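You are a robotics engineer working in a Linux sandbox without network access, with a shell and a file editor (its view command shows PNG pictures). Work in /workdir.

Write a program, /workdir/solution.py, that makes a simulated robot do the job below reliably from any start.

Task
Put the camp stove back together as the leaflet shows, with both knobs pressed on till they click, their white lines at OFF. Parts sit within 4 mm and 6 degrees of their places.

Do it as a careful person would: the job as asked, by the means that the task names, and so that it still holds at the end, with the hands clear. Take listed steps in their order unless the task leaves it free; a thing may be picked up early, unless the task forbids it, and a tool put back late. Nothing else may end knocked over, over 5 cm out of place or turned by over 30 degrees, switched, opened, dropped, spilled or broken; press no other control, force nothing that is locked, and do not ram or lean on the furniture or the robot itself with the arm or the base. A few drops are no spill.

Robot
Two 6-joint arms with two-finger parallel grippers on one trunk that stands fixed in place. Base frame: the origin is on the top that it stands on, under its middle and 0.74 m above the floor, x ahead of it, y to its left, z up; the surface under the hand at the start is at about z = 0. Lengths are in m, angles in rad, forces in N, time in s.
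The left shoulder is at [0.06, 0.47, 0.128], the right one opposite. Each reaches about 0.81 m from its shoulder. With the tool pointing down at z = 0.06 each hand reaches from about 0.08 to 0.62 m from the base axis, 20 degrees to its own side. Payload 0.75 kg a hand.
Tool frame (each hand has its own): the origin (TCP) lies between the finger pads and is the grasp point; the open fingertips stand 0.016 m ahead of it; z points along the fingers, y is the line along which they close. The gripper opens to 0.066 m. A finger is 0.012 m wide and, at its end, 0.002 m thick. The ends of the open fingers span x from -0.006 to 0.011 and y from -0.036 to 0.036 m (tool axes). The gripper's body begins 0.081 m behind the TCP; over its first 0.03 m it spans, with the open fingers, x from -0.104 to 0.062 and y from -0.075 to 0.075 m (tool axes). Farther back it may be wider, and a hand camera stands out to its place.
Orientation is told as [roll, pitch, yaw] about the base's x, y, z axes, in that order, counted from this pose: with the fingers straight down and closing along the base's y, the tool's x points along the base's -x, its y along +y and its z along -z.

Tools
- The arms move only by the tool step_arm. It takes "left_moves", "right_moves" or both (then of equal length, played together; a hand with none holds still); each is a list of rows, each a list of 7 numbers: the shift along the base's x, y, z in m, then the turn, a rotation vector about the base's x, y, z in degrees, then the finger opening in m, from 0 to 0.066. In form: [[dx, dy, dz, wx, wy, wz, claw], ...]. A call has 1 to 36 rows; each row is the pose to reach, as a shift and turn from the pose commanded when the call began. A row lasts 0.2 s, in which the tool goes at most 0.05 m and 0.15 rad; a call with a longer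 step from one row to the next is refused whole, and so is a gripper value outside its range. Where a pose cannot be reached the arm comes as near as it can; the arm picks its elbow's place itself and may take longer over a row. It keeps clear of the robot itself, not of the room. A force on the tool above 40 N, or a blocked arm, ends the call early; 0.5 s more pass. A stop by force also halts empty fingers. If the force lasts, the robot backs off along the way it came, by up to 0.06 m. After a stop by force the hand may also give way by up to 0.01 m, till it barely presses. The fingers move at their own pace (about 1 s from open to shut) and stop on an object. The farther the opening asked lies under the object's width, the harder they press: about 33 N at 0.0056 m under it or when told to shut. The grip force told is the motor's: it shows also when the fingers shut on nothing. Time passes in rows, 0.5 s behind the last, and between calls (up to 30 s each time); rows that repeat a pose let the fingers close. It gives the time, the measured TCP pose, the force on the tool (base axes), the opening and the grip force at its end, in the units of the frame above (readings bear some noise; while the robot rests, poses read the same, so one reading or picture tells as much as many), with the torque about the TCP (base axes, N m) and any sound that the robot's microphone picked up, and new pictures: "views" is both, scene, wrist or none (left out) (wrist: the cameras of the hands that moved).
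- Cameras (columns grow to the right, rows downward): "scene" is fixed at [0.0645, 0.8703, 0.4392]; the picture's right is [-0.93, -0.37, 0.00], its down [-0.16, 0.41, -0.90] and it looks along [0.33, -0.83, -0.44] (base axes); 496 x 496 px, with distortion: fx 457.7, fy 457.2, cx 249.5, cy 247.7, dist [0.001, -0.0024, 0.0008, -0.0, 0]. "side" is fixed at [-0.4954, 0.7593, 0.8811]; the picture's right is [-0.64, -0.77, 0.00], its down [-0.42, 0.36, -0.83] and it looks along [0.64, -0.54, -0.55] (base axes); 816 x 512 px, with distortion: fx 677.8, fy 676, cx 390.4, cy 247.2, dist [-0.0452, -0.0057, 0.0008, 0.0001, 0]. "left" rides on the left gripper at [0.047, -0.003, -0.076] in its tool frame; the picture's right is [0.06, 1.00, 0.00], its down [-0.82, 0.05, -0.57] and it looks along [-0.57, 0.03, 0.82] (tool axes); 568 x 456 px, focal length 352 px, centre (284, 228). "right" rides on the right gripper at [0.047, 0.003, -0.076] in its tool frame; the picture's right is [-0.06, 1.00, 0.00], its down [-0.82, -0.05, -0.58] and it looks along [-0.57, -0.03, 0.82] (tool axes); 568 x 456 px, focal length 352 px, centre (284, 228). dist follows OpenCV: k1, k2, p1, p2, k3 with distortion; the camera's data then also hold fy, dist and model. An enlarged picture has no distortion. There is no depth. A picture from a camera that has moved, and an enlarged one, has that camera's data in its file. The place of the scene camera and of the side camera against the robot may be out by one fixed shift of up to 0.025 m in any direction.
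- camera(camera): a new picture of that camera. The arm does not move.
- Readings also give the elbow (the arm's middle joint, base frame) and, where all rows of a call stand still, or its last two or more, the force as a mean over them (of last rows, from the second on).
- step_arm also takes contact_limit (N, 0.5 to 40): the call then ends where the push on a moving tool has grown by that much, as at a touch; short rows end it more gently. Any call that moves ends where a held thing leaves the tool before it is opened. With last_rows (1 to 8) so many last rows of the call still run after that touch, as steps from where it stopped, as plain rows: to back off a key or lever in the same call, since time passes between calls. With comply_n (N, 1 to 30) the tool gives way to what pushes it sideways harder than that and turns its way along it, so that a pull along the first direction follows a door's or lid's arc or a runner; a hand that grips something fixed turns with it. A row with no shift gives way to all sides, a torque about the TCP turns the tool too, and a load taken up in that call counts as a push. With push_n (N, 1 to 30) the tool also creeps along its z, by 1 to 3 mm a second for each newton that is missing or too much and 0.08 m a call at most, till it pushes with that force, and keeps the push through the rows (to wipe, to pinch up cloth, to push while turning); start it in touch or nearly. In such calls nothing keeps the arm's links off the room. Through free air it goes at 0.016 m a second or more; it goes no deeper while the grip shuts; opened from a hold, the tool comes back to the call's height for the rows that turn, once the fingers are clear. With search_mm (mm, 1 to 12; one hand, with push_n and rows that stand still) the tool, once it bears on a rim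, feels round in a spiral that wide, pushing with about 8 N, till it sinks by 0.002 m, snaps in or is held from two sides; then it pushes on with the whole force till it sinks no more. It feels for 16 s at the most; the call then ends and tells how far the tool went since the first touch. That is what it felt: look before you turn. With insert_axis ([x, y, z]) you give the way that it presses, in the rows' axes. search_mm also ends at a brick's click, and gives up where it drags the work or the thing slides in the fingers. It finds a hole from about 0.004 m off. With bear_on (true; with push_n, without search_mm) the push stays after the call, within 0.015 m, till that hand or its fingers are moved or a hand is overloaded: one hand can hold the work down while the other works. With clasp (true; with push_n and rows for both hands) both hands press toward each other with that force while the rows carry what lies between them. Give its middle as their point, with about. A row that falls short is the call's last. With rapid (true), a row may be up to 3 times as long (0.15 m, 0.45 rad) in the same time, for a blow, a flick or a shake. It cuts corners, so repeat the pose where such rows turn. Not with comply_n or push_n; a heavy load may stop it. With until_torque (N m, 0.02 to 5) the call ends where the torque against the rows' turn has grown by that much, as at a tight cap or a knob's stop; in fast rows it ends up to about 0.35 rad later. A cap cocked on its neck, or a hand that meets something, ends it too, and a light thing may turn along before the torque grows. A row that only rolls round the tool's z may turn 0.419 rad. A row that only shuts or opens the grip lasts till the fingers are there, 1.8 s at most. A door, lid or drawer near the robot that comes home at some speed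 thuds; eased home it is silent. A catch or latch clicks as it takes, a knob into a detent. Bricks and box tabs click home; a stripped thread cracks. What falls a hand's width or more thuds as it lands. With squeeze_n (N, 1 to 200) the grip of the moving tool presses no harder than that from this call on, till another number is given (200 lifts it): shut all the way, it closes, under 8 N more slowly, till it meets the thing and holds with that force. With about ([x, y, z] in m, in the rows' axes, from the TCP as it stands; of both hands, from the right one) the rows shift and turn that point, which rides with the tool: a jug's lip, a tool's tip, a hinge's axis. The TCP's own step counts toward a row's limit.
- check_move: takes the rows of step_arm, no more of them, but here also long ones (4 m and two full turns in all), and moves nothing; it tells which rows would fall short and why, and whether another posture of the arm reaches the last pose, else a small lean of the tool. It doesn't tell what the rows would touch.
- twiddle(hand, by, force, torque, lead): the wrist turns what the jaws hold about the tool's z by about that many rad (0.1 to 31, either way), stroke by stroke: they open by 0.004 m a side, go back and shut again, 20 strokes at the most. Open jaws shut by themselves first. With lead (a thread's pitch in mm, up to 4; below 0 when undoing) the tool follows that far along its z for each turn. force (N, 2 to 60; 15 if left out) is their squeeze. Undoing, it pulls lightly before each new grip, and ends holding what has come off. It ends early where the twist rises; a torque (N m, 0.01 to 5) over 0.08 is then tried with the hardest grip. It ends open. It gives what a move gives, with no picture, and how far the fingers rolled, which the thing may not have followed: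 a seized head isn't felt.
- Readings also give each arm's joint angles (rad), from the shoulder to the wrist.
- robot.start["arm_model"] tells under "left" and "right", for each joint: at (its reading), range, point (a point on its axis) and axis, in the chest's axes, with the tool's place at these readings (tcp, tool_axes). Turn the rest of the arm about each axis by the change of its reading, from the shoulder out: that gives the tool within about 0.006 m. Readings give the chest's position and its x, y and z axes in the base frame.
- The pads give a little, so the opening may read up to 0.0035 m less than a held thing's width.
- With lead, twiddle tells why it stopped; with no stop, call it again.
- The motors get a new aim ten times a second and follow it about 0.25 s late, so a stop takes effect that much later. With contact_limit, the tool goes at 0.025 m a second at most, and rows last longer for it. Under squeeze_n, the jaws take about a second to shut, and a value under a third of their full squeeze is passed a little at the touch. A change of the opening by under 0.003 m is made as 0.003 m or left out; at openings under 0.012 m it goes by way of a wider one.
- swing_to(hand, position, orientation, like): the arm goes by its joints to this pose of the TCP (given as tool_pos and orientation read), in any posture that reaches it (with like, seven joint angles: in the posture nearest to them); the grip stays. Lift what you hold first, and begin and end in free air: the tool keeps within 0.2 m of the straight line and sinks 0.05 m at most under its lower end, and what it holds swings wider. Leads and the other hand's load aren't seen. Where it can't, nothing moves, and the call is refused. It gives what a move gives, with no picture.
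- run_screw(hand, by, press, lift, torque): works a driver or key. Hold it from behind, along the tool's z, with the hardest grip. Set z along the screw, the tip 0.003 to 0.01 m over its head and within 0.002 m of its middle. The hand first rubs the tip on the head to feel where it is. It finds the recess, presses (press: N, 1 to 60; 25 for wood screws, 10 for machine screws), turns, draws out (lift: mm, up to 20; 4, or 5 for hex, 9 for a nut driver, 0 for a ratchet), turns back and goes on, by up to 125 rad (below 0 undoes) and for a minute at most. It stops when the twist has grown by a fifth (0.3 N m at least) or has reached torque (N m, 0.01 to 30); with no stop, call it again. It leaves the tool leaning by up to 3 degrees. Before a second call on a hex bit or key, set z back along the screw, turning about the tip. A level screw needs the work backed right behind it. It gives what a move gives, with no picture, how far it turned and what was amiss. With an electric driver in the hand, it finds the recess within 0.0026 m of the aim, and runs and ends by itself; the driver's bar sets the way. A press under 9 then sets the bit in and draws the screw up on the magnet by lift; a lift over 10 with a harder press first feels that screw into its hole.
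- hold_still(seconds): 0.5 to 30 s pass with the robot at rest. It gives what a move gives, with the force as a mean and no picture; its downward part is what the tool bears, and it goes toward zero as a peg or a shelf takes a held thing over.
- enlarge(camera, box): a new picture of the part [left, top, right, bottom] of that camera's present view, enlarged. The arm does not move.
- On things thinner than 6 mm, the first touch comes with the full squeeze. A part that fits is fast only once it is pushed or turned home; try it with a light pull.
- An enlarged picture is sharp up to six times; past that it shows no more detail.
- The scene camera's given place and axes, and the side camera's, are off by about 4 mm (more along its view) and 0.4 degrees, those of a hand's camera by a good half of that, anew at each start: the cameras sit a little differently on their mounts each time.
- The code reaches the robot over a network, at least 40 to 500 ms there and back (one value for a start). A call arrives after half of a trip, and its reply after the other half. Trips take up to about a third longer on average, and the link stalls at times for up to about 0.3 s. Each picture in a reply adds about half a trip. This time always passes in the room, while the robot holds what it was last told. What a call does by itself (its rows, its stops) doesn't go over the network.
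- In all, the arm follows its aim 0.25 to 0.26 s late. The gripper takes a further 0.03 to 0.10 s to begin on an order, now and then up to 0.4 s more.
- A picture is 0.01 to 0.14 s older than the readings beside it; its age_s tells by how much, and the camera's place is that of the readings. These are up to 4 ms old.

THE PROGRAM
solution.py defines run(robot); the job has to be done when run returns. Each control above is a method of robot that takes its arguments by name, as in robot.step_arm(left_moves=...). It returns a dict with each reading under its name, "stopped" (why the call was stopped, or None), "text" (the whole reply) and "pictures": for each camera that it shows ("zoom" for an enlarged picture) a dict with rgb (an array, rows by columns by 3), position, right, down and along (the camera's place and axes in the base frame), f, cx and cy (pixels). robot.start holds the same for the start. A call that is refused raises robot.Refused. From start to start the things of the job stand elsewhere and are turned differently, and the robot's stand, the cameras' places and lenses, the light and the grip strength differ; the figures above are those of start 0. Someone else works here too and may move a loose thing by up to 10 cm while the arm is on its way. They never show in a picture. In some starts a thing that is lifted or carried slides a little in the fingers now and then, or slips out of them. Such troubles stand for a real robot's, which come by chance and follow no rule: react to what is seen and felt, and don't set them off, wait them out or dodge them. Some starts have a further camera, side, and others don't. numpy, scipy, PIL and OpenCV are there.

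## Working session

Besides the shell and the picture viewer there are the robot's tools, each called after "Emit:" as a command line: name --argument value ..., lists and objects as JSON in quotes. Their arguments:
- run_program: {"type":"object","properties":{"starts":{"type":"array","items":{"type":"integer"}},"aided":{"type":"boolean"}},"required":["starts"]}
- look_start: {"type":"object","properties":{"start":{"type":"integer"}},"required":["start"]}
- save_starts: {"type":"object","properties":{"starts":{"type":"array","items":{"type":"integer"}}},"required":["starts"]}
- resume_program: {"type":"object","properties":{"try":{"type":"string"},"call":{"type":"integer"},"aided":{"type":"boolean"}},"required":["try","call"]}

Start 0 reads:
time_s: 0.0
left_tool_pos: [0.3511, 0.2281, 0.2402]
left_orientation: [0.007, 0.007, 0.0]
left_contact_force: [-0.6, 0.1, 0.4]
left_moment: [-0.05, 0.02, -0.04]
left_gripper_width: 0.0661
left_gripper_force: 0.1
left_joint angles: [0.693, 0.072, 0.0, 1.442, 0.0, 1.639, 0.691]
left_elbow: [0.1221, 0.418, 0.4231]
right_tool_pos: [0.3442, -0.0836, 0.2394]
right_orientation: [-0.01, 0.009, 0.002]
right_contact_force: [1.7, 0.8, -0.4]
right_moment: [-0.02, -0.04, 0.0]
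right_gripper_width: 0.0661
right_gripper_force: 0.1
right_joint angles: [0.935, 0.48, 0.0, 0.846, 0.0, 1.829, 0.934]
right_elbow: [0.1729, -0.3159, 0.367]
chest position: [-0.0001, 0.0, 0.128]
chest axes: [[1.0, 0.0, 0.0], [0.0, 1.0, 0.0], [0.0, 0.0, 1.0]]
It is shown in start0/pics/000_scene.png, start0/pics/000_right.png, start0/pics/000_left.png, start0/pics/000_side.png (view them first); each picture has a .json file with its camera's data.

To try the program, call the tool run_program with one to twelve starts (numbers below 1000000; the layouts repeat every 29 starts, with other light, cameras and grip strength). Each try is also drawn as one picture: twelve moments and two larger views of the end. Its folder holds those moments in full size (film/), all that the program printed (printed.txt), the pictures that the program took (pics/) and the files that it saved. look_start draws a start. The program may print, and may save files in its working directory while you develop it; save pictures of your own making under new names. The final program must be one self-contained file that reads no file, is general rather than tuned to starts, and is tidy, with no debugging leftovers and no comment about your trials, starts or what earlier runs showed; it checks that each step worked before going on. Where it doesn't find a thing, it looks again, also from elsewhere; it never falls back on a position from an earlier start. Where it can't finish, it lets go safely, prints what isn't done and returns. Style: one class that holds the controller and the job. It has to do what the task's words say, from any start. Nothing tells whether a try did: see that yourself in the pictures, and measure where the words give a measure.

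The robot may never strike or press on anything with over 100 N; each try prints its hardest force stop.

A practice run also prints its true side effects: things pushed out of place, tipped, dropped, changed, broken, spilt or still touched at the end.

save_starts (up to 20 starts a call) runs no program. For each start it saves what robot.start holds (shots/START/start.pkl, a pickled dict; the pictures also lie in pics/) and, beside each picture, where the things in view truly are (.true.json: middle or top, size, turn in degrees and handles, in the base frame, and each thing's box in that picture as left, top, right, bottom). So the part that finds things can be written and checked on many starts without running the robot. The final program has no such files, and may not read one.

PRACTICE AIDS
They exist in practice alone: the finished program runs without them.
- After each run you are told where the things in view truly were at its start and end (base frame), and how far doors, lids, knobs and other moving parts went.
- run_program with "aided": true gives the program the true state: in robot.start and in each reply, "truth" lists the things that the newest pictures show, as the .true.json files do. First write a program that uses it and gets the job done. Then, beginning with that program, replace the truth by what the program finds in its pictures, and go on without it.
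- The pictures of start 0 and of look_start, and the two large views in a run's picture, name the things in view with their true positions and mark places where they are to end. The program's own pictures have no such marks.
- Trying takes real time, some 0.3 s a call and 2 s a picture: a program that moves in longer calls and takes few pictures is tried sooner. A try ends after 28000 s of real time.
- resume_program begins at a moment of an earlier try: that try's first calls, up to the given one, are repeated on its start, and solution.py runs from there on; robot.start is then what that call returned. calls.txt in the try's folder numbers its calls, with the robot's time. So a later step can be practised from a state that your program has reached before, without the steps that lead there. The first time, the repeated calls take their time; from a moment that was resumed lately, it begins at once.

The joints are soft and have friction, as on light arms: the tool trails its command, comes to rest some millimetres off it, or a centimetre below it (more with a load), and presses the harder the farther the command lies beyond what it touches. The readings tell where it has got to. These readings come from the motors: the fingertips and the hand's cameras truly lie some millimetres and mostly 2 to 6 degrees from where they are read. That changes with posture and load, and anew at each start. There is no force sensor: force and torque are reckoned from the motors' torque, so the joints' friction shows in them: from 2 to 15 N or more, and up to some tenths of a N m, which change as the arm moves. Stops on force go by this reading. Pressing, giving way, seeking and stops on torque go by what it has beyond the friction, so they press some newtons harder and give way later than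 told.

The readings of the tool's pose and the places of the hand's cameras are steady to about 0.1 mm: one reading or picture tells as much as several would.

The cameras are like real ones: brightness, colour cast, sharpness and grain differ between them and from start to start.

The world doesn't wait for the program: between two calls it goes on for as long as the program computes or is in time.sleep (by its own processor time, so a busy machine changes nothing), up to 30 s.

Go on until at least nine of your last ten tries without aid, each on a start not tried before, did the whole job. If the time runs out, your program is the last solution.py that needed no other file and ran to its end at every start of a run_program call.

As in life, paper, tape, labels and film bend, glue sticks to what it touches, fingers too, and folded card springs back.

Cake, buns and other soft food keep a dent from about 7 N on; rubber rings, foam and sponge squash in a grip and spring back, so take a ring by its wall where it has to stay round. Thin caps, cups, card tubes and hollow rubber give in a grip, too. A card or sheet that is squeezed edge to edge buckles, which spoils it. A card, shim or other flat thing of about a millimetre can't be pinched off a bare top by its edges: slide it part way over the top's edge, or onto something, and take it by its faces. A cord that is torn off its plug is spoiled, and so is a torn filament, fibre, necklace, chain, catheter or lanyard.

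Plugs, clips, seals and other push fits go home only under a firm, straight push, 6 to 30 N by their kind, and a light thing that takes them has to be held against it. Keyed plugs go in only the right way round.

```bash
cd /workdir; ls -laR . | head -50; for f in start0/pics/*.json; do echo $f; cat $f; echo; done; nproc; free -g; python3 -c "import sys,numpy,scipy,cv2,PIL;print(sys.version,numpy.__version__,scipy.__version__,cv2.__version__,PIL.__version__)"; pip list 2>/dev/null
```

```text
.:
total 16
drwxr-xr-x  4 agent agent 4096 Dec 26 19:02 .
drwxr-xr-x 22 root  root  4096 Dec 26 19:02 ..
drwxr-xr-x  2 agent agent 4096 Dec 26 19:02 pics
drwxr-xr-x  3 agent agent 4096 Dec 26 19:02 start0

./pics:
total 8
drwxr-xr-x 2 agent agent 4096 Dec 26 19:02 .
drwxr-xr-x 4 agent agent 4096 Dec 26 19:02 ..

./start0:
total 12
drwxr-xr-x 3 agent agent 4096 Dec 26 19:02 .
drwxr-xr-x 4 agent agent 4096 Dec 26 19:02 ..
drwxr-xr-x 2 agent agent 4096 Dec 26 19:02 pics

./start0/pics:
total 1712
drwxr-xr-x 2 agent agent   4096 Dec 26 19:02 .
drwxr-xr-x 3 agent agent   4096 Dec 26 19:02 ..
-rw-r--r-- 1 agent agent    198 Jan  1  1970 000_left.json
-rw-r--r-- 1 agent agent 396470 Jan  1  1970 000_left.png
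-rw-r--r-- 1 agent agent    200 Jan  1  1970 000_right.json
-rw-r--r-- 1 agent agent 340044 Jan  1  1970 000_right.png
-rw-r--r-- 1 agent agent    271 Jan  1  1970 000_scene.json
-rw-r--r-- 1 agent agent 354184 Jan  1  1970 000_scene.png
-rw-r--r-- 1 agent agent    277 Jan  1  1970 000_side.json
-rw-r--r-- 1 agent agent 628650 Jan  1  1970 000_side.png
start0/pics/000_left.json
{"position": [0.3046, 0.2254, 0.3168], "right": [-0.0602, 0.9981, 0.0072], "down": [0.8209, 0.0453, 0.5691], "along": [0.5678, 0.0402, -0.8222], "f": 352.3, "cx": 284.0, "cy": 228.0, "age_s": 0.014}
start0/pics/000_right.json
{"position": [0.2973, -0.0789, 0.315], "right": [0.0573, 0.9983, -0.0116], "down": [0.8214, -0.0406, 0.5689], "along": [0.5675, -0.0421, -0.8224], "f": 352.3, "cx": 284.0, "cy": 228.0, "age_s": 0.022}
start0/pics/000_scene.json
{"position": [0.0645, 0.8703, 0.4392], "right": [-0.929, -0.37, 0.0], "down": [-0.1622, 0.4074, -0.8987], "along": [0.3325, -0.8349, -0.4385], "f": 457.7, "cx": 249.5, "cy": 247.7, "fy": 457.2, "dist": [0.001, -0.0024, 0.0008, -0.0, 0], "model": "radial", "age_s": 0.068}
start0/pics/000_side.json
{"position": [-0.4954, 0.7593, 0.8811], "right": [-0.6437, -0.7652, 0.0], "down": [-0.4233, 0.3561, -0.833], "along": [0.6375, -0.5363, -0.5532], "f": 677.8, "cx": 390.4, "cy": 247.2, "fy": 676.0, "dist": [-0.0452, -0.0057, 0.0008, 0.0001, 0], "model": "radial", "age_s": 0.05}
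2
               total        used        free      shared  buff/cache   available
Mem:               3           0           3           0           0           3
Swap:              0           0           0
3.13.15 (main, Aug  5 2026, 12:25:43) [GCC 15.3.0] 2.3.5 1.16.1 4.12.0 12.3.0
```

View /workdir/start0/pics/000_scene.png

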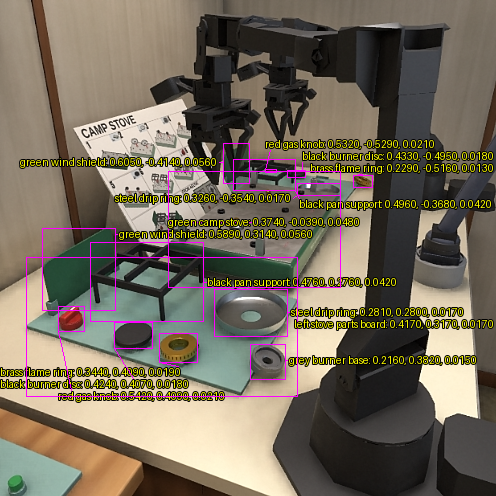

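View /workdir/start0/pics/000_right.png

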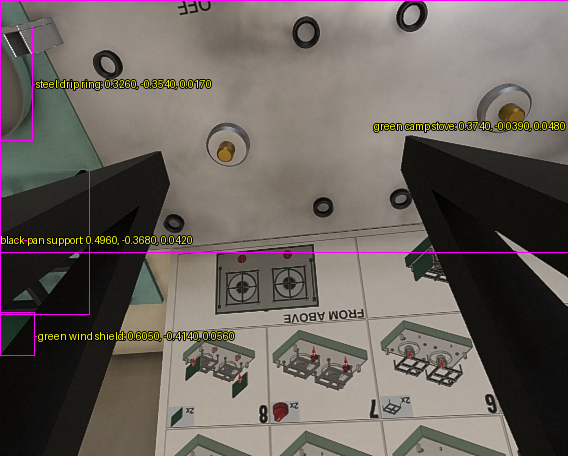

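View /workdir/start0/pics/000_left.png

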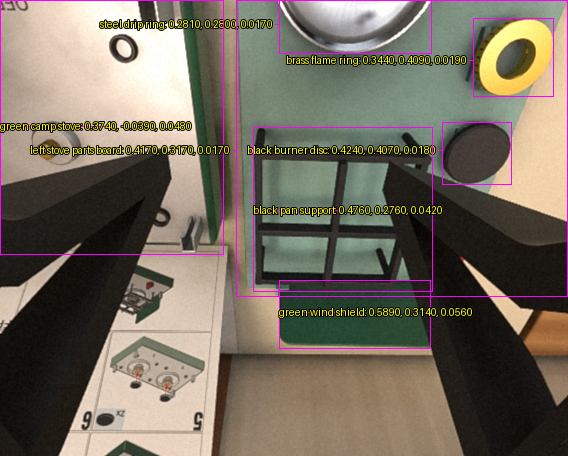

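View /workdir/start0/pics/000_side.png

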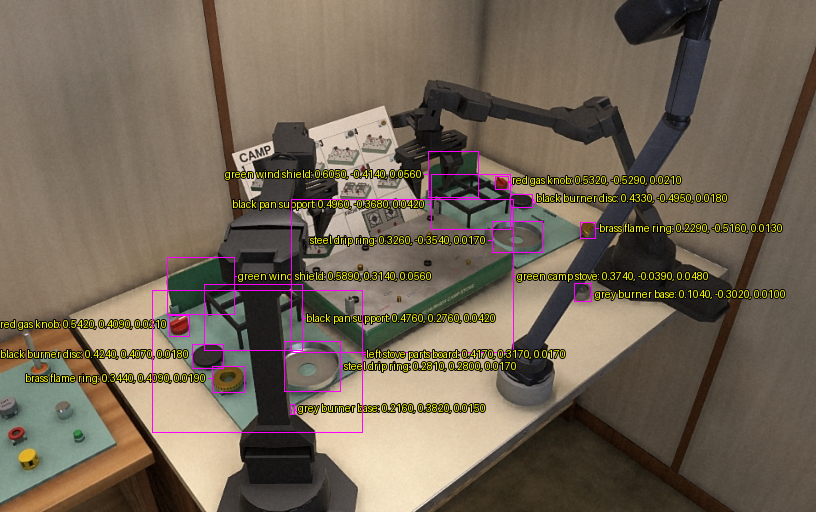

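Emit:
save_starts --starts '[0,1,2,3,4,5,6,7,8,9,10,11,12,13,14,15,16,17,18,19]'

```text
shots/0: start.pkl, pics/000_scene.true.json, pics/000_right.true.json, pics/000_left.true.json, pics/000_side.true.json
shots/1: start.pkl, pics/000_scene.true.json, pics/000_right.true.json, pics/000_left.true.json, pics/000_side.true.json
shots/2: start.pkl, pics/000_scene.true.json, pics/000_right.true.json, pics/000_left.true.json, pics/000_side.true.json
shots/3: start.pkl, pics/000_scene.true.json, pics/000_right.true.json, pics/000_left.true.json, pics/000_side.true.json
shots/4: start.pkl, pics/000_scene.true.json, pics/000_right.true.json, pics/000_left.true.json, pics/000_side.true.json
shots/5: start.pkl, pics/000_scene.true.json, pics/000_right.true.json, pics/000_left.true.json, pics/000_side.true.json
shots/6: start.pkl, pics/000_scene.true.json, pics/000_right.true.json, pics/000_left.true.json, pics/000_side.true.json
shots/7: start.pkl, pics/000_scene.true.json, pics/000_right.true.json, pics/000_left.true.json, pics/000_side.true.json
shots/8: start.pkl, pics/000_scene.true.json, pics/000_right.true.json, pics/000_left.true.json, pics/000_side.true.json
shots/9: start.pkl, pics/000_scene.true.json, pics/000_right.true.json, pics/000_left.true.json, pics/000_side.true.json
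shots/10: start.pkl, pics/000_scene.true.json, pics/000_right.true.json, pics/000_left.true.json, pics/000_side.true.json
shots/11: start.pkl, pics/000_scene.true.json, pics/000_right.true.json, pics/000_left.true.json, pics/000_side.true.json
shots/12: start.pkl, pics/000_scene.true.json, pics/000_right.true.json, pics/000_left.true.json, pics/000_side.true.json
shots/13: start.pkl, pics/000_scene.true.json, pics/000_right.true.json, pics/000_left.true.json, pics/000_side.true.json
shots/14: start.pkl, pics/000_scene.true.json, pics/000_right.true.json, pics/000_left.true.json, pics/000_side.true.json
shots/15: start.pkl, pics/000_scene.true.json, pics/000_right.true.json, pics/000_left.true.json, pics/000_side.true.json
shots/16: start.pkl, pics/000_scene.true.json, pics/000_right.true.json, pics/000_left.true.json, pics/000_side.true.json
shots/17: start.pkl, pics/000_scene.true.json, pics/000_right.true.json, pics/000_left.true.json, pics/000_side.true.json
shots/18: start.pkl, pics/000_scene.true.json, pics/000_right.true.json, pics/000_left.true.json, pics/000_side.true.json
shots/19: start.pkl, pics/000_scene.true.json, pics/000_right.true.json, pics/000_left.true.json, pics/000_side.true.json
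```

Emit:
look_start --start 1

```text
time_s: 0.0
left_tool_pos: [0.3186, 0.1546, 0.2401]
left_orientation: [0.011, 0.009, 0.0]
left_contact_force: [0.0, -0.3, 0.2]
left_moment: [-0.04, 0.01, 0.0]
left_gripper_width: 0.066
left_gripper_force: 0.1
left_joint angles: [0.883, 0.178, 0.0, 1.302, 0.0, 1.676, 0.883]
left_elbow: [0.1308, 0.3842, 0.413]
right_tool_pos: [0.3319, -0.1228, 0.24]
right_orientation: [-0.01, 0.005, 0.002]
right_contact_force: [0.3, -0.4, -0.3]
right_moment: [0.01, -0.01, 0.01]
right_gripper_width: 0.066
right_gripper_force: 0.1
right_joint angles: [0.906, 0.304, 0.0, 1.124, -0.002, 1.728, 0.904]
right_elbow: [0.15, -0.3549, 0.397]
chest position: [-0.0, 0.0001, 0.1279]
chest axes: [[1.0, 0.0004, 0.0], [-0.0004, 1.0, 0.0], [0.0, 0.0, 1.0]]
pictures: runs/002_start1/pics/000_scene.png, runs/002_start1/pics/000_right.png, runs/002_start1/pics/000_left.png, runs/002_start1/pics/000_side.png
```

```bash
cd /workdir; ls -R shots/0 runs | head -40; cat shots/0/pics/000_side.true.json; echo; cat shots/0/pics/000_scene.true.json; python3 -c "
import pickle
d=pickle.load(open('shots/0/start.pkl','rb'))
for k,v in d.items():
    if k=='pictures':
        for c,p in v.items(): print(c,{a:(b.shape if hasattr(b,'shape') else b) for a,b in p.items()})
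    else: print(k,repr(v))
"
```

```text
runs:
002_start1

runs/002_start1:
pics

runs/002_start1/pics:
000_left.json
000_left.png
000_right.json
000_right.png
000_scene.json
000_scene.png
000_side.json
000_side.png

shots/0:
pics
start.pkl

shots/0/pics:
000_left.json
000_left.png
000_left.true.json
000_right.json
000_right.png
000_right.true.json
000_scene.json
000_scene.png
000_scene.true.json
000_side.json
000_side.png
000_side.true.json
{"time_s": 0.0, "things": [{"name": "steel drip ring", "centre": [0.281, 0.28, 0.017], "size": [0.12, 0.12, 0.018], "yaw": 89.0, "tilt": 0, "foot_top_z": [0.008, 0.026], "box": [284, 341, 340, 391]}, {"name": "grey burner base", "centre": [0.216, 0.382, 0.015], "size": [0.048, 0.048, 0.019], "yaw": -101.0, "tilt": 14, "foot_top_z": [-0.001, 0.031], "box": [290, 404, 294, 414]}, {"name": "brass flame ring", "centre": [0.344, 0.409, 0.019], "size": [0.054, 0.054, 0.017], "yaw": -91.0, "tilt": 0, "foot_top_z": [0.01, 0.027], "box": [212, 366, 244, 392]}, {"name": "black burner disc", "centre": [0.424, 0.407, 0.018], "size": [0.057, 0.057, 0.015], "yaw": -91.0, "tilt": 0, "foot_top_z": [0.01, 0.025], "box": [192, 344, 223, 368]}, {"name": "black pan support", "centre": [0.476, 0.276, 0.042], "size": [0.14, 0.14, 0.068], "yaw": -91.0, "tilt": 0, "foot_top_z": [0.008, 0.076], "box": [204, 284, 302, 350]}, {"name": "green wind shield", "centre": [0.589, 0.314, 0.056], "size": [0.003, 0.17, 0.095], "yaw": -1.0, "tilt": 0, "foot_top_z": [0.008, 0.103], "box": [167, 257, 234, 314]}, {"name": "steel drip ring", "centre": [0.326, -0.354, 0.017], "size": [0.12, 0.12, 0.018], "yaw": -93.0, "tilt": 0, "foot_top_z": [0.008, 0.026], "box": [492, 221, 542, 252]}, {"name": "grey burner base", "centre": [0.104, -0.302, 0.01], "size": [0.048, 0.048, 0.019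], "yaw": -42.0, "tilt": 0, "foot_top_z": [0.0, 0.019], "box": [574, 283, 591, 301]}, {"name": "brass flame ring", "centre": [0.229, -0.516, 0.013], "size": [0.054, 0.054, 0.017], "yaw": 29.0, "tilt": 16, "foot_top_z": [-0.004, 0.03], "box": [580, 222, 595, 238]}, {"name": "black burner disc", "centre": [0.433, -0.495, 0.018], "size": [0.057, 0.057, 0.015], "yaw": -93.0, "tilt": 0, "foot_top_z": [0.01, 0.025], "box": [510, 194, 532, 207]}, {"name": "black pan support", "centre": [0.496, -0.368, 0.042], "size": [0.14, 0.14, 0.068], "yaw": -93.0, "tilt": 0, "foot_top_z": [0.008, 0.076], "box": [431, 174, 510, 229]}, {"name": "green wind shield", "centre": [0.605, -0.414, 0.056], "size": [0.003, 0.17, 0.095], "yaw": -3.0, "tilt": 0, "foot_top_z": [0.008, 0.103], "box": [428, 151, 478, 197]}, {"name": "red gas knob", "centre": [0.542, 0.409, 0.021], "size": [0.036, 0.036, 0.025], "yaw": -177.0, "tilt": 0, "foot_top_z": [0.008, 0.033], "box": [169, 315, 189, 336]}, {"name": "red gas knob", "centre": [0.532, -0.529, 0.021], "size": [0.036, 0.036, 0.025], "yaw": -106.0, "tilt": 0, "foot_top_z": [0.008, 0.033], "box": [495, 176, 508, 189]}, {"name": "green camp stove", "centre": [0.374, -0.039, 0.048], "size": [0.42, 0.26, 0.095], "yaw": -90.0, "tilt": 0, "foot_top_z": [0.0, 0.095], "box": [291, 199, 513, 352]}, {"name": "left stove parts board", "centre": [0.417, 0.317, 0.017], "size": [0.25, 0.38, 0.033], "yaw": -91.0, "tilt": 0, "foot_top_z": [0.0, 0.033], "box": [152, 290, 362, 432]}]}
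{"time_s": 0.0, "things": [{"name": "steel drip ring", "centre": [0.281, 0.28, 0.017], "size": [0.12, 0.12, 0.018], "yaw": 89.0, "tilt": 0, "foot_top_z": [0.008, 0.026], "box": [214, 289, 287, 336]}, {"name": "grey burner base", "centre": [0.216, 0.382, 0.015], "size": [0.048, 0.048, 0.019], "yaw": -101.0, "tilt": 14, "foot_top_z": [-0.001, 0.031], "box": [250, 344, 285, 379]}, {"name": "brass flame ring", "centre": [0.344, 0.409, 0.019], "size": [0.054, 0.054, 0.017], "yaw": -91.0, "tilt": 0, "foot_top_z": [0.01, 0.027], "box": [159, 333, 197, 362]}, {"name": "black burner disc", "centre": [0.424, 0.407, 0.018], "size": [0.057, 0.057, 0.015], "yaw": -91.0, "tilt": 0, "foot_top_z": [0.01, 0.025], "box": [114, 322, 152, 348]}, {"name": "black pan support", "centre": [0.476, 0.276, 0.042], "size": [0.14, 0.14, 0.068], "yaw": -91.0, "tilt": 0, "foot_top_z": [0.008, 0.076], "box": [90, 242, 203, 321]}, {"name": "green wind shield", "centre": [0.589, 0.314, 0.056], "size": [0.003, 0.17, 0.095], "yaw": -1.0, "tilt": 0, "foot_top_z": [0.008, 0.103], "box": [42, 228, 115, 310]}, {"name": "steel drip ring", "centre": [0.326, -0.354, 0.017], "size": [0.12, 0.12, 0.018], "yaw": -93.0, "tilt": 0, "foot_top_z": [0.008, 0.026], "box": [297, 183, 340, 195]}, {"name": "grey burner base", "centre": [0.104, -0.302, 0.01], "size": [0.048, 0.048, 0.019], "yaw": -42.0, "tilt": 0, "foot_top_z": [0.0, 0.019]}, {"name": "brass flame ring", "centre": [0.229, -0.516, 0.013], "size": [0.054, 0.054, 0.017], "yaw": 29.0, "tilt": 16, "foot_top_z": [-0.004, 0.03], "box": [353, 175, 372, 187]}, {"name": "black burner disc", "centre": [0.433, -0.495, 0.018], "size": [0.057, 0.057, 0.015], "yaw": -93.0, "tilt": 0, "foot_top_z": [0.01, 0.025], "box": [287, 170, 305, 177]}, {"name": "black pan support", "centre":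 [0.496, -0.368, 0.042], "size": [0.14, 0.14, 0.068], "yaw": -93.0, "tilt": 0, "foot_top_z": [0.008, 0.076], "box": [233, 159, 295, 190]}, {"name": "green wind shield", "centre": [0.605, -0.414, 0.056], "size": [0.003, 0.17, 0.095], "yaw": -3.0, "tilt": 0, "foot_top_z": [0.008, 0.103], "box": [223, 143, 249, 183]}, {"name": "red gas knob", "centre": [0.542, 0.409, 0.021], "size": [0.036, 0.036, 0.025], "yaw": -177.0, "tilt": 0, "foot_top_z": [0.008, 0.033], "box": [58, 306, 84, 331]}, {"name": "red gas knob", "centre": [0.532, -0.529, 0.021], "size": [0.036, 0.036, 0.025], "yaw": -106.0, "tilt": 0, "foot_top_z": [0.008, 0.033], "box": [265, 169, 276, 172]}, {"name": "green camp stove", "centre": [0.374, -0.039, 0.048], "size": [0.42, 0.26, 0.095], "yaw": -90.0, "tilt": 0, "foot_top_z": [0.0, 0.095], "box": [168, 171, 340, 287]}, {"name": "left stove parts board", "centre": [0.417, 0.317, 0.017], "size": [0.25, 0.38, 0.033], "yaw": -91.0, "tilt": 0, "foot_top_z": [0.0, 0.033], "box": [26, 257, 297, 396]}]}stopped None
text 'time_s: 0.0\nleft_tool_pos: [0.3511, 0.2281, 0.2402]\nleft_orientation: [0.007, 0.007, 0.0]\nleft_contact_force: [-0.6, 0.1, 0.4]\nleft_moment: [-0.05, 0.02, -0.04]\nleft_gripper_width: 0.0661\nleft_gripper_force: 0.1\nleft_joint angles: [0.693, 0.072, 0.0, 1.442, 0.0, 1.639, 0.691]\nleft_elbow: [0.1221, 0.418, 0.4231]\nright_tool_pos: [0.3442, -0.0836, 0.2394]\nright_orientation: [-0.01, 0.009, 0.002]\nright_contact_force: [1.7, 0.8, -0.4]\nright_moment: [-0.02, -0.04, 0.0]\nright_gripper_width: 0.0661\nright_gripper_force: 0.1\nright_joint angles: [0.935, 0.48, 0.0, 0.846, 0.0, 1.829, 0.934]\nright_elbow: [0.1729, -0.3159, 0.367]\nchest position: [-0.0001, 0.0, 0.128]\nchest axes: [[1.0, 0.0, 0.0], [0.0, 1.0, 0.0], [0.0, 0.0, 1.0]]'
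time_s 0.0
left_tool_pos [0.3511, 0.2281, 0.2402]
left_orientation [0.007, 0.007, 0.0]
left_contact_force [-0.6, 0.1, 0.4]
left_moment [-0.05, 0.02, -0.04]
left_gripper_width 0.0661
left_gripper_force 0.1
left_joint angles [0.693, 0.072, 0.0, 1.442, 0.0, 1.639, 0.691]
left_elbow [0.1221, 0.418, 0.4231]
right_tool_pos [0.3442, -0.0836, 0.2394]
right_orientation [-0.01, 0.009, 0.002]
right_contact_force [1.7, 0.8, -0.4]
right_moment [-0.02, -0.04, 0.0]
right_gripper_width 0.0661
right_gripper_force 0.1
right_joint angles [0.935, 0.48, 0.0, 0.846, 0.0, 1.829, 0.934]
right_elbow [0.1729, -0.3159, 0.367]
chest position [-0.0001, 0.0, 0.128]
chest axes [[1.0, 0.0, 0.0], [0.0, 1.0, 0.0], [0.0, 0.0, 1.0]]
scene {'position': (3,), 'right': (3,), 'down': (3,), 'along': (3,), 'f': 457.7, 'cx': 249.5, 'cy': 247.7, 'fy': 457.2, 'dist': (5,), 'model': 'radial', 'age_s': 0.068, 'rgb': (496, 496, 3)}
right {'position': (3,), 'right': (3,), 'down': (3,), 'along': (3,), 'f': 352.3, 'cx': 284.0, 'cy': 228.0, 'age_s': 0.022, 'rgb': (456, 568, 3)}
left {'position': (3,), 'right': (3,), 'down': (3,), 'along': (3,), 'f': 352.3, 'cx': 284.0, 'cy': 228.0, 'age_s': 0.014, 'rgb': (456, 568, 3)}
side {'position': (3,), 'right': (3,), 'down': (3,), 'along': (3,), 'f': 677.8, 'cx': 390.4, 'cy': 247.2, 'fy': 676.0, 'dist': (5,), 'model': 'radial', 'age_s': 0.05, 'rgb': (512, 816, 3)}
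arm_model {'left': {'at': [0.69342, 0.07243, 0.0, 1.44182, -0.00017, 1.63869, 0.69185], 'range': [[-3.05433, 3.05433], [-1.81514, 1.22173], [0.0, 0.0], [0.03491, 3.10669], [-3.05433, 3.05433], [-1.8326, 2.19911], [-3.05433, 3.05433]], 'point': [[0.06, 0.47, -0.048], [0.06, 0.47, 0.0], [0.06, 0.47, 0.0], [0.1224, 0.4182, 0.2949], [0.2759, 0.2905, 0.3063], [0.3527, 0.2267, 0.3119], [0.3518, 0.2275, 0.2072]], 'axis': [[0.0, 0.0, -1.0], [0.6392, 0.769, 0.0], [0.0, 0.0, 0.0], [0.6392, 0.769, 0.0], [-0.7678, 0.6382, -0.0566], [0.6392, 0.769, 0.0002], [0.0085, -0.0073, 0.9999]], 'slides': [False, False, False, False, False, False, False], 'tcp': [0.3511, 0.2282, 0.1122], 'tool_axes': [[-1.0, 0.0008, 0.0077], [0.0008, 1.0, 0.0073], [-0.0077, 0.0073, -0.9999]]}, 'right': {'at': [0.93619, 0.47997, 0.0, 0.84718, 0.00087, 1.82841, 0.93427], 'range': [[-3.05433, 3.05433], [-1.81514, 1.22173], [0.0, 0.0], [0.03491, 3.10669], [-3.05433, 3.05433], [-1.8326, 2.19911], [-3.05433, 3.05433]], 'point': [[0.06, -0.47, -0.048], [0.06, -0.47, 0.0], [0.06, -0.47, 0.0], [0.1734, -0.3159, 0.2387], [0.2885, -0.1596, 0.2869], [0.346, -0.0815, 0.3111], [0.3451, -0.0826, 0.2063]], 'axis': [[0.0, 0.0, 1.0], [-0.8053, 0.5928, 0.0], [0.0, 0.0, 0.0], [-0.8053, 0.5928, 0.0], [0.5753, 0.7815, 0.2413], [-0.8054, 0.5927, 0.0008], [-0.0089, -0.0107, -0.9999]], 'slides': [False, False, False, False, False, False, False], 'tcp': [0.3443, -0.0836, 0.1113], 'tool_axes': [[-1.0, -0.0013, 0.0081], [-0.0014, 0.9999, -0.0107], [-0.0081, -0.0107, -0.9999]]}}
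```

View /workdir/runs/002_start1/pics/000_scene.png

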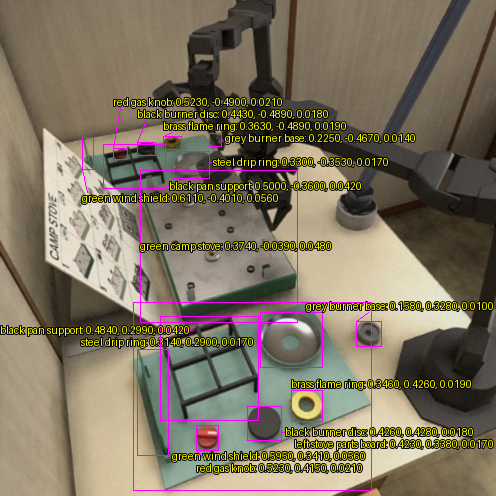

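View /workdir/runs/002_start1/pics/000_side.png

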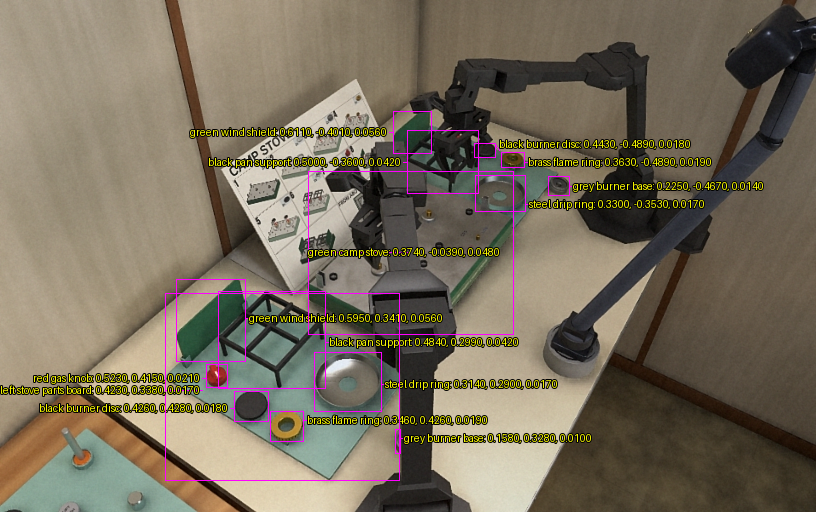

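Emit:
save_starts --starts '[20,21,22,23,24,25,26,27,28,29,30,31,32,33,34,35,36,37,38,39]'

```text
shots/20: start.pkl, pics/000_scene.true.json, pics/000_right.true.json, pics/000_left.true.json, pics/000_side.true.json
shots/21: start.pkl, pics/000_scene.true.json, pics/000_right.true.json, pics/000_left.true.json, pics/000_side.true.json
shots/22: start.pkl, pics/000_scene.true.json, pics/000_right.true.json, pics/000_left.true.json, pics/000_side.true.json
shots/23: start.pkl, pics/000_scene.true.json, pics/000_right.true.json, pics/000_left.true.json, pics/000_side.true.json
shots/24: start.pkl, pics/000_scene.true.json, pics/000_right.true.json, pics/000_left.true.json, pics/000_side.true.json
shots/25: start.pkl, pics/000_scene.true.json, pics/000_right.true.json, pics/000_left.true.json, pics/000_side.true.json
shots/26: start.pkl, pics/000_scene.true.json, pics/000_right.true.json, pics/000_left.true.json, pics/000_side.true.json
shots/27: start.pkl, pics/000_scene.true.json, pics/000_right.true.json, pics/000_left.true.json, pics/000_side.true.json
shots/28: start.pkl, pics/000_scene.true.json, pics/000_right.true.json, pics/000_left.true.json, pics/000_side.true.json
shots/29: start.pkl, pics/000_scene.true.json, pics/000_right.true.json, pics/000_left.true.json, pics/000_side.true.json
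shots/30: start.pkl, pics/000_scene.true.json, pics/000_right.true.json, pics/000_left.true.json, pics/000_side.true.json
shots/31: start.pkl, pics/000_scene.true.json, pics/000_right.true.json, pics/000_left.true.json, pics/000_side.true.json
shots/32: start.pkl, pics/000_scene.true.json, pics/000_right.true.json, pics/000_left.true.json, pics/000_side.true.json
shots/33: start.pkl, pics/000_scene.true.json, pics/000_right.true.json, pics/000_left.true.json, pics/000_side.true.json
shots/34: start.pkl, pics/000_scene.true.json, pics/000_right.true.json, pics/000_left.true.json, pics/000_side.true.json
shots/35: start.pkl, pics/000_scene.true.json, pics/000_right.true.json, pics/000_left.true.json, pics/000_side.true.json
shots/36: start.pkl, pics/000_scene.true.json, pics/000_right.true.json, pics/000_left.true.json, pics/000_side.true.json
shots/37: start.pkl, pics/000_scene.true.json, pics/000_right.true.json, pics/000_left.true.json, pics/000_side.true.json
shots/38: start.pkl, pics/000_scene.true.json, pics/000_right.true.json, pics/000_left.true.json, pics/000_side.true.json
shots/39: start.pkl, pics/000_scene.true.json, pics/000_right.true.json, pics/000_left.true.json, pics/000_side.true.json
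```

```bash
cd /workdir; cat > /tmp/a.py <<'E'
import json,glob,pickle,os
for s in range(20):
    th={}
    seen=[]
    for f in sorted(glob.glob(f'shots/{s}/pics/*.true.json')):
        for t in json.load(open(f))['things']:
            k=(t['name'],tuple(t['centre']))
            th[k]=t
    d=pickle.load(open(f'shots/{s}/start.pkl','rb'))
    print('START',s,list(d['pictures']),d['pictures']['scene']['position'], d['left_tool_pos'],d['right_tool_pos'])
    for k in sorted(th,key=lambda k:(k[1][1]>-0.1,k[0])):
        t=th[k]
        print('   ',t['name'],t['centre'],t['yaw'],t['tilt'],t['foot_top_z'],{a:b for a,b in t.items() if a not in('name','centre','yaw','tilt','foot_top_z','size','box')} or '')
E
python3 /tmp/a.py | head -150
```

```text
START 0 ['scene', 'right', 'left', 'side'] [0.0645 0.8703 0.4392] [0.3511, 0.2281, 0.2402] [0.3442, -0.0836, 0.2394]
    black burner disc [0.433, -0.495, 0.018] -93.0 0 [0.01, 0.025] 
    black pan support [0.496, -0.368, 0.042] -93.0 0 [0.008, 0.076] 
    brass flame ring [0.229, -0.516, 0.013] 29.0 16 [-0.004, 0.03] 
    green wind shield [0.605, -0.414, 0.056] -3.0 0 [0.008, 0.103] 
    grey burner base [0.104, -0.302, 0.01] -42.0 0 [0.0, 0.019] 
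    red gas knob [0.532, -0.529, 0.021] -106.0 0 [0.008, 0.033] 
    steel drip ring [0.326, -0.354, 0.017] -93.0 0 [0.008, 0.026] 
    black burner disc [0.424, 0.407, 0.018] -91.0 0 [0.01, 0.025] 
    black pan support [0.476, 0.276, 0.042] -91.0 0 [0.008, 0.076] 
    brass flame ring [0.344, 0.409, 0.019] -91.0 0 [0.01, 0.027] 
    green camp stove [0.374, -0.039, 0.048] -90.0 0 [0.0, 0.095] 
    green wind shield [0.589, 0.314, 0.056] -1.0 0 [0.008, 0.103] 
    grey burner base [0.216, 0.382, 0.015] -101.0 14 [-0.001, 0.031] 
    left stove parts board [0.417, 0.317, 0.017] -91.0 0 [0.0, 0.033] 
    red gas knob [0.542, 0.409, 0.021] -177.0 0 [0.008, 0.033] 
    steel drip ring [0.281, 0.28, 0.017] 89.0 0 [0.008, 0.026] 
START 1 ['scene', 'right', 'left', 'side'] [0.5423 0.7234 0.7697] [0.3186, 0.1546, 0.2401] [0.3319, -0.1228, 0.24]
    black burner disc [0.443, -0.489, 0.018] -91.0 0 [0.01, 0.025] 
    black pan support [0.5, -0.36, 0.042] -91.0 0 [0.008, 0.076] 
    brass flame ring [0.363, -0.489, 0.019] -91.0 0 [0.01, 0.027] 
    green wind shield [0.611, -0.401, 0.056] -1.0 0 [0.008, 0.103] 
    grey burner base [0.225, -0.467, 0.014] 125.0 10 [-0.002, 0.029] 
    red gas knob [0.523, -0.49, 0.021] -91.0 0 [0.008, 0.033] 
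    steel drip ring [0.33, -0.353, 0.017] -91.0 0 [0.008, 0.026] 
    black burner disc [0.426, 0.428, 0.018] -89.0 0 [0.01, 0.025] 
    black pan support [0.484, 0.299, 0.042] -89.0 0 [0.008, 0.076] 
    brass flame ring [0.346, 0.426, 0.019] -89.0 0 [0.01, 0.027] 
    green camp stove [0.374, -0.039, 0.048] -90.0 0 [0.0, 0.095] 
    green wind shield [0.595, 0.341, 0.056] 1.0 0 [0.008, 0.103] 
    grey burner base [0.158, 0.328, 0.01] -146.0 0 [0.0, 0.019] 
    left stove parts board [0.423, 0.338, 0.017] -89.0 0 [0.0, 0.033] 
    red gas knob [0.523, 0.415, 0.021] 66.0 0 [0.008, 0.033] 
    steel drip ring [0.314, 0.29, 0.017] -89.0 0 [0.008, 0.026] 
START 2 ['scene', 'right', 'left', 'side'] [0.5323 1.0444 1.0134] [0.3034, 0.1833, 0.2405] [0.343, -0.0882, 0.2385]
    black burner disc [0.59, -0.542, 0.008] 94.0 5 [-0.002, 0.018] 
    black pan support [0.484, -0.364, 0.042] -90.0 0 [0.008, 0.076] 
    brass flame ring [0.349, -0.494, 0.019] -90.0 0 [0.01, 0.027] 
    green wind shield [0.596, -0.404, 0.056] 0.0 0 [0.008, 0.103] 
    grey burner base [0.121, -0.284, 0.01] 85.0 0 [0.0, 0.019] 
    red gas knob [0.501, -0.512, 0.021] -180.0 0 [0.008, 0.033] 
    steel drip ring [0.314, -0.359, 0.017] -90.0 0 [0.008, 0.026] 
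    black burner disc [0.386, 0.423, 0.017] 171.0 5 [0.006, 0.027] 
    black pan support [0.484, 0.286, 0.042] -90.0 0 [0.008, 0.076] 
    brass flame ring [0.284, 0.39, 0.017] 25.0 0 [0.008, 0.025] 
    green camp stove [0.374, -0.039, 0.048] -90.0 0 [0.0, 0.095] 
    green wind shield [0.596, 0.326, 0.056] 0.0 0 [0.008, 0.103] 
    grey burner base [0.159, 0.355, 0.01] 100.0 0 [0.0, 0.019] 
    left stove parts board [0.424, 0.326, 0.017] -90.0 0 [0.0, 0.033] 
    red gas knob [0.509, 0.416, 0.021] -90.0 0 [0.008, 0.033] 
    steel drip ring [0.314, 0.281, 0.017] -90.0 0 [0.008, 0.026] 
START 3 ['scene', 'right', 'left', 'side'] [0.3994 0.6541 0.9595] [0.3131, 0.2772, 0.296] [0.2856, -0.0492, 0.2674]
    black burner disc [0.458, -0.444, 0.018] -87.0 0 [0.01, 0.025] 
    black pan support [0.506, -0.312, 0.042] -87.0 0 [0.008, 0.076] 
    brass flame ring [0.331, -0.462, 0.017] 49.0 0 [0.008, 0.025] 
    green wind shield [0.62, -0.346, 0.056] 3.0 0 [0.008, 0.103] 
    grey burner base [0.176, -0.238, 0.01] 20.0 0 [0.0, 0.019] 
    red gas knob [0.558, -0.454, 0.021] 118.0 0 [0.008, 0.033] 
    steel drip ring [0.336, -0.315, 0.017] -87.0 0 [0.008, 0.026] 
    black burner disc [0.403, 0.485, 0.018] -83.0 0 [0.01, 0.025] 
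    black pan support [0.475, 0.363, 0.042] -83.0 0 [0.008, 0.076] 
    brass flame ring [0.324, 0.475, 0.019] -83.0 0 [0.01, 0.027] 
    green camp stove [0.374, 0.011, 0.048] -90.0 0 [0.0, 0.095] 
    green wind shield [0.58, 0.418, 0.056] 7.0 0 [0.008, 0.103] 
    grey burner base [0.251, 0.446, 0.018] -47.0 0 [0.008, 0.027] 
    left stove parts board [0.41, 0.395, 0.017] -83.0 0 [0.0, 0.033] 
    red gas knob [0.474, 0.476, 0.021] 171.0 0 [0.008, 0.033] 
    steel drip ring [0.26, 0.319, 0.017] 166.0 0 [0.008, 0.026] 
START 4 ['scene', 'right', 'left', 'side'] [0.1105 0.7975 1.2547] [0.3487, 0.232, 0.2411] [0.3489, -0.0633, 0.2381]
    black burner disc [0.429, -0.454, 0.018] -92.0 0 [0.01, 0.025] 
    black pan support [0.49, -0.327, 0.042] -92.0 0 [0.008, 0.076] 
    brass flame ring [0.349, -0.451, 0.019] -92.0 0 [0.01, 0.027] 
    green wind shield [0.6, -0.371, 0.056] -2.0 0 [0.008, 0.103] 
    grey burner base [0.22, -0.407, 0.014] -130.0 12 [-0.002, 0.031] 
    red gas knob [0.557, -0.437, 0.021] 49.0 0 [0.008, 0.033] 
    steel drip ring [0.307, -0.287, 0.017] 89.0 0 [0.008, 0.026] 
    black burner disc [0.438, 0.485, 0.018] -82.0 0 [0.01, 0.025] 
    black pan support [0.511, 0.364, 0.042] -82.0 0 [0.008, 0.076] 
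    brass flame ring [0.309, 0.482, 0.017] 177.0 0 [0.008, 0.025] 
    green camp stove [0.374, 0.011, 0.048] -90.0 0 [0.0, 0.095] 
    green wind shield [0.616, 0.42, 0.056] 8.0 0 [0.008, 0.103] 
    grey burner base [0.212, 0.485, 0.01] -30.0 0 [0.0, 0.019] 
    left stove parts board [0.446, 0.395, 0.017] -82.0 0 [0.0, 0.033] 
    red gas knob [0.517, 0.471, 0.021] -86.0 0 [0.008, 0.033] 
    steel drip ring [0.33, 0.352, 0.017] -38.0 0 [0.008, 0.026] 
START 5 ['scene', 'right', 'left', 'side'] [0.557  0.9451 1.0797] [0.3215, 0.1492, 0.2409] [0.3259, -0.1391, 0.2685]
    black burner disc [0.446, -0.492, 0.018] -89.0 0 [0.01, 0.025] 
    black pan support [0.499, -0.361, 0.042] -89.0 0 [0.008, 0.076] 
    brass flame ring [0.366, -0.493, 0.019] -89.0 0 [0.01, 0.027] 
    green wind shield [0.612, -0.399, 0.056] 1.0 0 [0.008, 0.103] 
    grey burner base [0.242, -0.477, 0.015] -60.0 15 [-0.002, 0.033] 
    red gas knob [0.518, -0.537, 0.018] 86.0 19 [0.0, 0.036] 
    steel drip ring [0.329, -0.359, 0.017] -89.0 0 [0.008, 0.026] 
    black burner disc [0.447, 0.415, 0.018] -89.0 0 [0.01, 0.025] 
    black pan support [0.505, 0.286, 0.042] -89.0 0 [0.008, 0.076] 
    brass flame ring [0.367, 0.413, 0.019] -89.0 0 [0.01, 0.027] 
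    green camp stove [0.374, -0.039, 0.048] -90.0 0 [0.0, 0.095] 
    green wind shield [0.616, 0.329, 0.056] 1.0 0 [0.008, 0.103] 
    grey burner base [0.257, 0.397, 0.018] -143.0 0 [0.008, 0.027] 
    left stove parts board [0.444, 0.324, 0.017] -89.0 0 [0.0, 0.033] 
    red gas knob [0.554, 0.437, 0.021] -130.0 0 [0.008, 0.033] 
    steel drip ring [0.339, 0.263, 0.017] 14.0 0 [0.008, 0.026] 
START 6 ['scene', 'right', 'left', 'side'] [0.5188 0.5264 0.9971] [0.3462, 0.2354, 0.2408] [0.2847, -0.0574, 0.2847]
    black burner disc [0.44, -0.49, 0.012] -105.0 21 [-0.008, 0.031] 
    black pan support [0.484, -0.314, 0.042] -90.0 0 [0.008, 0.076] 
    brass flame ring [0.274, -0.471, 0.017] -74.0 0 [0.008, 0.025] 
    green wind shield [0.596, -0.354, 0.056] 0.0 0 [0.008, 0.103] 
    grey burner base [0.189, -0.21, 0.01] 141.0 0 [0.0, 0.019] 
    red gas knob [0.55, -0.465, 0.021] 149.0 0 [0.008, 0.033] 
    steel drip ring [0.324, -0.307, 0.017] 83.0 0 [0.008, 0.026] 
    black burner disc [0.434, 0.469, 0.018] -87.0 0 [0.01, 0.025] 
    black pan support [0.494, 0.342, 0.042] -87.0 0 [0.008, 0.076] 
    brass flame ring [0.354, 0.465, 0.019] -87.0 0 [0.01, 0.027] 
    green camp stove [0.374, 0.011, 0.048] -90.0 0 [0.0, 0.095] 
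    green wind shield [0.605, 0.387, 0.056] 3.0 0 [0.008, 0.103] 
    grey burner base [0.162, 0.375, 0.01] 87.0 0 [0.0, 0.019] 
    left stove parts board [0.433, 0.379, 0.017] -87.0 0 [0.0, 0.033] 
    red gas knob [0.514, 0.473, 0.021] -87.0 0 [0.008, 0.033] 
    steel drip ring [0.325, 0.329, 0.017] -87.0 0 [0.008, 0.026] 
START 7 ['scene', 'right', 'left', 'side'] [0.3781 0.5937 0.9402] [0.3037, 0.1834, 0.241] [0.3379, -0.1055, 0.2397]
    black burner disc [0.393, -0.538, 0.018] -87.0 0 [0.01, 0.025] 
    black pan support [0.441, -0.405, 0.042] -87.0 0 [0.008, 0.076] 
    brass flame ring [0.273, -0.517, 0.017] 111.0 3 [0.007, 0.028] 
    green wind shield [0.555, -0.438, 0.056] 3.0 0 [0.008, 0.103] 
    grey burner base [0.097, -0.265, 0.01] -18.0 0 [0.0, 0.019] 
    red gas knob [0.496, -0.526, 0.021] 132.0 0 [0.008, 0.033] 
    steel drip ring [0.271, -0.41, 0.017] -87.0 0 [0.008, 0.026] 
    black burner disc [0.401, 0.425, 0.018] -87.0 0 [0.01, 0.025] 
    black pan support [0.462, 0.298, 0.042] -87.0 0 [0.008, 0.076] 
    brass flame ring [0.321, 0.421, 0.019] -87.0 0 [0.01, 0.027] 
    green camp stove [0.324, -0.039, 0.048] -90.0 0 [0.0, 0.095] 
    green wind shield [0.572, 0.344, 0.056] 3.0 0 [0.008, 0.103] 
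    grey burner base [0.138, 0.323, 0.01] -54.0 0 [0.0, 0.019] 
    red gas knob [0.485, 0.411, 0.021] 74.0 0 [0.008, 0.033] 
    steel drip ring [0.281, 0.268, 0.017] 4.0 0 [0.008, 0.026] 
    stove leaflet [0.578, -0.03, 0.133] -91.0 0 [0.0, 0.265] 
START 8 ['scene', 'right', 'left', 'side'] [0.3988 0.6929 0.9267] [0.3244, 0.265, 0.2734] [0.3468, -0.0704, 0.2396]
    black burner disc [0.429, -0.444, 0.018] -90.0 0 [0.01, 0.025] 
    black pan support [0.484, -0.314, 0.042] -90.0 0 [0.008, 0.076] 
    brass flame ring [0.239, -0.483, 0.014] 165.0 18 [-0.005, 0.032] 
    green wind shield [0.596, -0.354, 0.056] 0.0 0 [0.008, 0.103] 
    grey burner base [0.171, -0.262, 0.01] 61.0 0 [0.0, 0.019] 
    red gas knob [0.549, -0.467, 0.021] -40.0 0 [0.008, 0.033] 
    steel drip ring [0.314, -0.309, 0.017] -90.0 0 [0.008, 0.026] 
    black burner disc [0.417, 0.48, 0.018] -86.0 0 [0.01, 0.025] 
    black pan support [0.482, 0.354, 0.042] -86.0 0 [0.008, 0.076] 
    brass flame ring [0.337, 0.474, 0.019] -86.0 0 [0.01, 0.027] 
    green camp stove [0.374, 0.011, 0.048] -90.0 0 [0.0, 0.095] 
    green wind shield [0.591, 0.403, 0.056] 4.0 0 [0.008, 0.103] 
    grey burner base [0.226, 0.492, 0.018] -54.0 0 [0.008, 0.027] 
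```

```bash
cd /workdir; cat > /tmp/m.py <<'E'
import pickle,cv2,numpy as np
for b in range(0,30,10):
    ims=[]
    for s in range(b,b+10):
        d=pickle.load(open(f'shots/{s}/start.pkl','rb'))
        im=d['pictures']['scene']['rgb'][...,::-1].copy()
        print(s,im.shape,list(d['pictures']),d['pictures']['scene']['position'],d['pictures']['scene']['f'],d['pictures']['left']['f'],d['pictures']['left']['rgb'].shape, d['pictures'].get('side',{}).get('position'))
        im=cv2.resize(im,(400,400))
        cv2.putText(im,str(s),(5,25),0,0.8,(0,0,255),2)
        ims.append(im)
    cv2.imwrite(f'/tmp/scenes{b}.png',np.vstack([np.hstack(ims[:5]),np.hstack(ims[5:])]))
E
python3 /tmp/m.py
```

```text
0 (496, 496, 3) ['scene', 'right', 'left', 'side'] [0.0645 0.8703 0.4392] 457.7 352.3 (456, 568, 3) [-0.4954  0.7593  0.8811]
1 (496, 496, 3) ['scene', 'right', 'left', 'side'] [0.5423 0.7234 0.7697] 452.7 352.3 (456, 568, 3) [-0.1593  0.842   1.0503]
2 (496, 496, 3) ['scene', 'right', 'left', 'side'] [0.5323 1.0444 1.0134] 655.1 352.3 (456, 568, 3) [-0.2465  0.7785  1.1307]
3 (496, 496, 3) ['scene', 'right', 'left', 'side'] [0.3994 0.6541 0.9595] 422.0 352.3 (456, 568, 3) [-0.0286 -0.1195  1.1286]
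4 (496, 496, 3) ['scene', 'right', 'left', 'side'] [0.1105 0.7975 1.2547] 535.3 352.3 (456, 568, 3) [0.0525 0.1755 1.1244]
5 (496, 496, 3) ['scene', 'right', 'left', 'side'] [0.557  0.9451 1.0797] 590.7 352.3 (456, 568, 3) [0.0727 0.0898 1.1434]
6 (496, 496, 3) ['scene', 'right', 'left', 'side'] [0.5188 0.5264 0.9971] 390.1 352.3 (456, 568, 3) [0.0765 0.1432 1.1283]
7 (496, 496, 3) ['scene', 'right', 'left', 'side'] [0.3781 0.5937 0.9402] 409.0 352.3 (456, 568, 3) [-0.0253  0.0962  1.1203]
8 (496, 496, 3) ['scene', 'right', 'left', 'side'] [0.3988 0.6929 0.9267] 426.5 352.3 (456, 568, 3) [ 0.0705 -0.0549  1.1711]
9 (496, 496, 3) ['scene', 'right', 'left', 'side'] [0.4978 0.523  1.03  ] 433.5 352.3 (456, 568, 3) [-0.0471 -0.517   1.0309]
10 (496, 496, 3) ['scene', 'right', 'left', 'side'] [0.5973 0.4664 1.014 ] 416.9 352.3 (456, 568, 3) [ 0.0552 -0.0994  1.1587]
11 (496, 496, 3) ['scene', 'right', 'left', 'side'] [-0.4269  1.2087  1.2071] 662.7 352.3 (456, 568, 3) [0.0179 0.0567 1.1328]
12 (496, 496, 3) ['scene', 'right', 'left', 'side'] [0.4638 1.1129 1.0228] 643.5 352.3 (456, 568, 3) [-0.5628  1.1906  1.2606]
13 (496, 496, 3) ['scene', 'right', 'left', 'side'] [-0.3839  1.1977  1.2114] 662.7 352.3 (456, 568, 3) [0.6157 1.0075 0.9793]
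14 (496, 496, 3) ['scene', 'right', 'left', 'side'] [0.6073 0.8336 0.6708] 478.7 352.3 (456, 568, 3) [0.0556 0.5474 0.9978]
15 (496, 496, 3) ['scene', 'right', 'left', 'side'] [0.5947 0.4367 1.0016] 415.9 352.3 (456, 568, 3) [-0.0118 -0.3208  1.1362]
16 (496, 496, 3) ['scene', 'right', 'left', 'side'] [-0.256   0.7255  1.1154] 559.7 352.3 (456, 568, 3) [0.4534 0.7944 1.2309]
17 (496, 496, 3) ['scene', 'right', 'left', 'side'] [0.5169 0.9315 1.1159] 620.4 352.3 (456, 568, 3) [-0.2479  0.8023  1.1165]
18 (496, 496, 3) ['scene', 'right', 'left', 'side'] [0.5491 0.76   0.6932] 468.6 352.3 (456, 568, 3) [0.0426 0.1778 1.1024]
19 (496, 496, 3) ['scene', 'right', 'left', 'side'] [0.5612 1.3388 1.2582] 662.7 352.3 (456, 568, 3) [-0.553   1.9985  0.6718]
20 (496, 496, 3) ['scene', 'right', 'left', 'side'] [0.3547 0.8401 1.2622] 581.9 352.3 (456, 568, 3) [ 0.0028 -0.1023  1.1604]
21 (496, 496, 3) ['scene', 'right', 'left', 'side'] [0.0339 1.0097 0.9737] 658.0 352.3 (456, 568, 3) [5.290e-02 4.000e-04 1.146e+00]
22 (496, 496, 3) ['scene', 'right', 'left', 'side'] [0.5076 0.9219 1.1059] 601.0 352.3 (456, 568, 3) [0.0032 0.4286 0.9976]
23 (496, 496, 3) ['scene', 'right', 'left', 'side'] [0.4972 1.0945 0.8926] 661.9 352.3 (456, 568, 3) [-0.1339  0.589   0.8261]
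24 (496, 496, 3) ['scene', 'right', 'left', 'side'] [ 0.0257 -0.5201  1.0057] 403.2 352.3 (456, 568, 3) [-0.2494  0.9313  0.8983]
25 (496, 496, 3) ['scene', 'right', 'left', 'side'] [-0.2048  0.865   1.1084] 593.9 352.3 (456, 568, 3) [0.5038 0.7402 0.8736]
26 (496, 496, 3) ['scene', 'right', 'left', 'side'] [-0.1488  0.834   1.1444] 614.2 352.3 (456, 568, 3) [0.5106 0.6791 0.897 ]
27 (496, 496, 3) ['scene', 'right', 'left', 'side'] [-0.4168  0.7604  1.0263] 582.8 352.3 (456, 568, 3) [ 0.0695 -0.0671  1.1941]
28 (496, 496, 3) ['scene', 'right', 'left', 'side'] [0.4555 0.8942 0.693 ] 505.6 352.3 (456, 568, 3) [-0.1184  0.9075  0.5067]
29 (496, 496, 3) ['scene', 'right', 'left', 'side'] [-0.2519  1.2356  1.2145] 662.7 352.3 (456, 568, 3) [0.6105 0.6968 0.7739]
```

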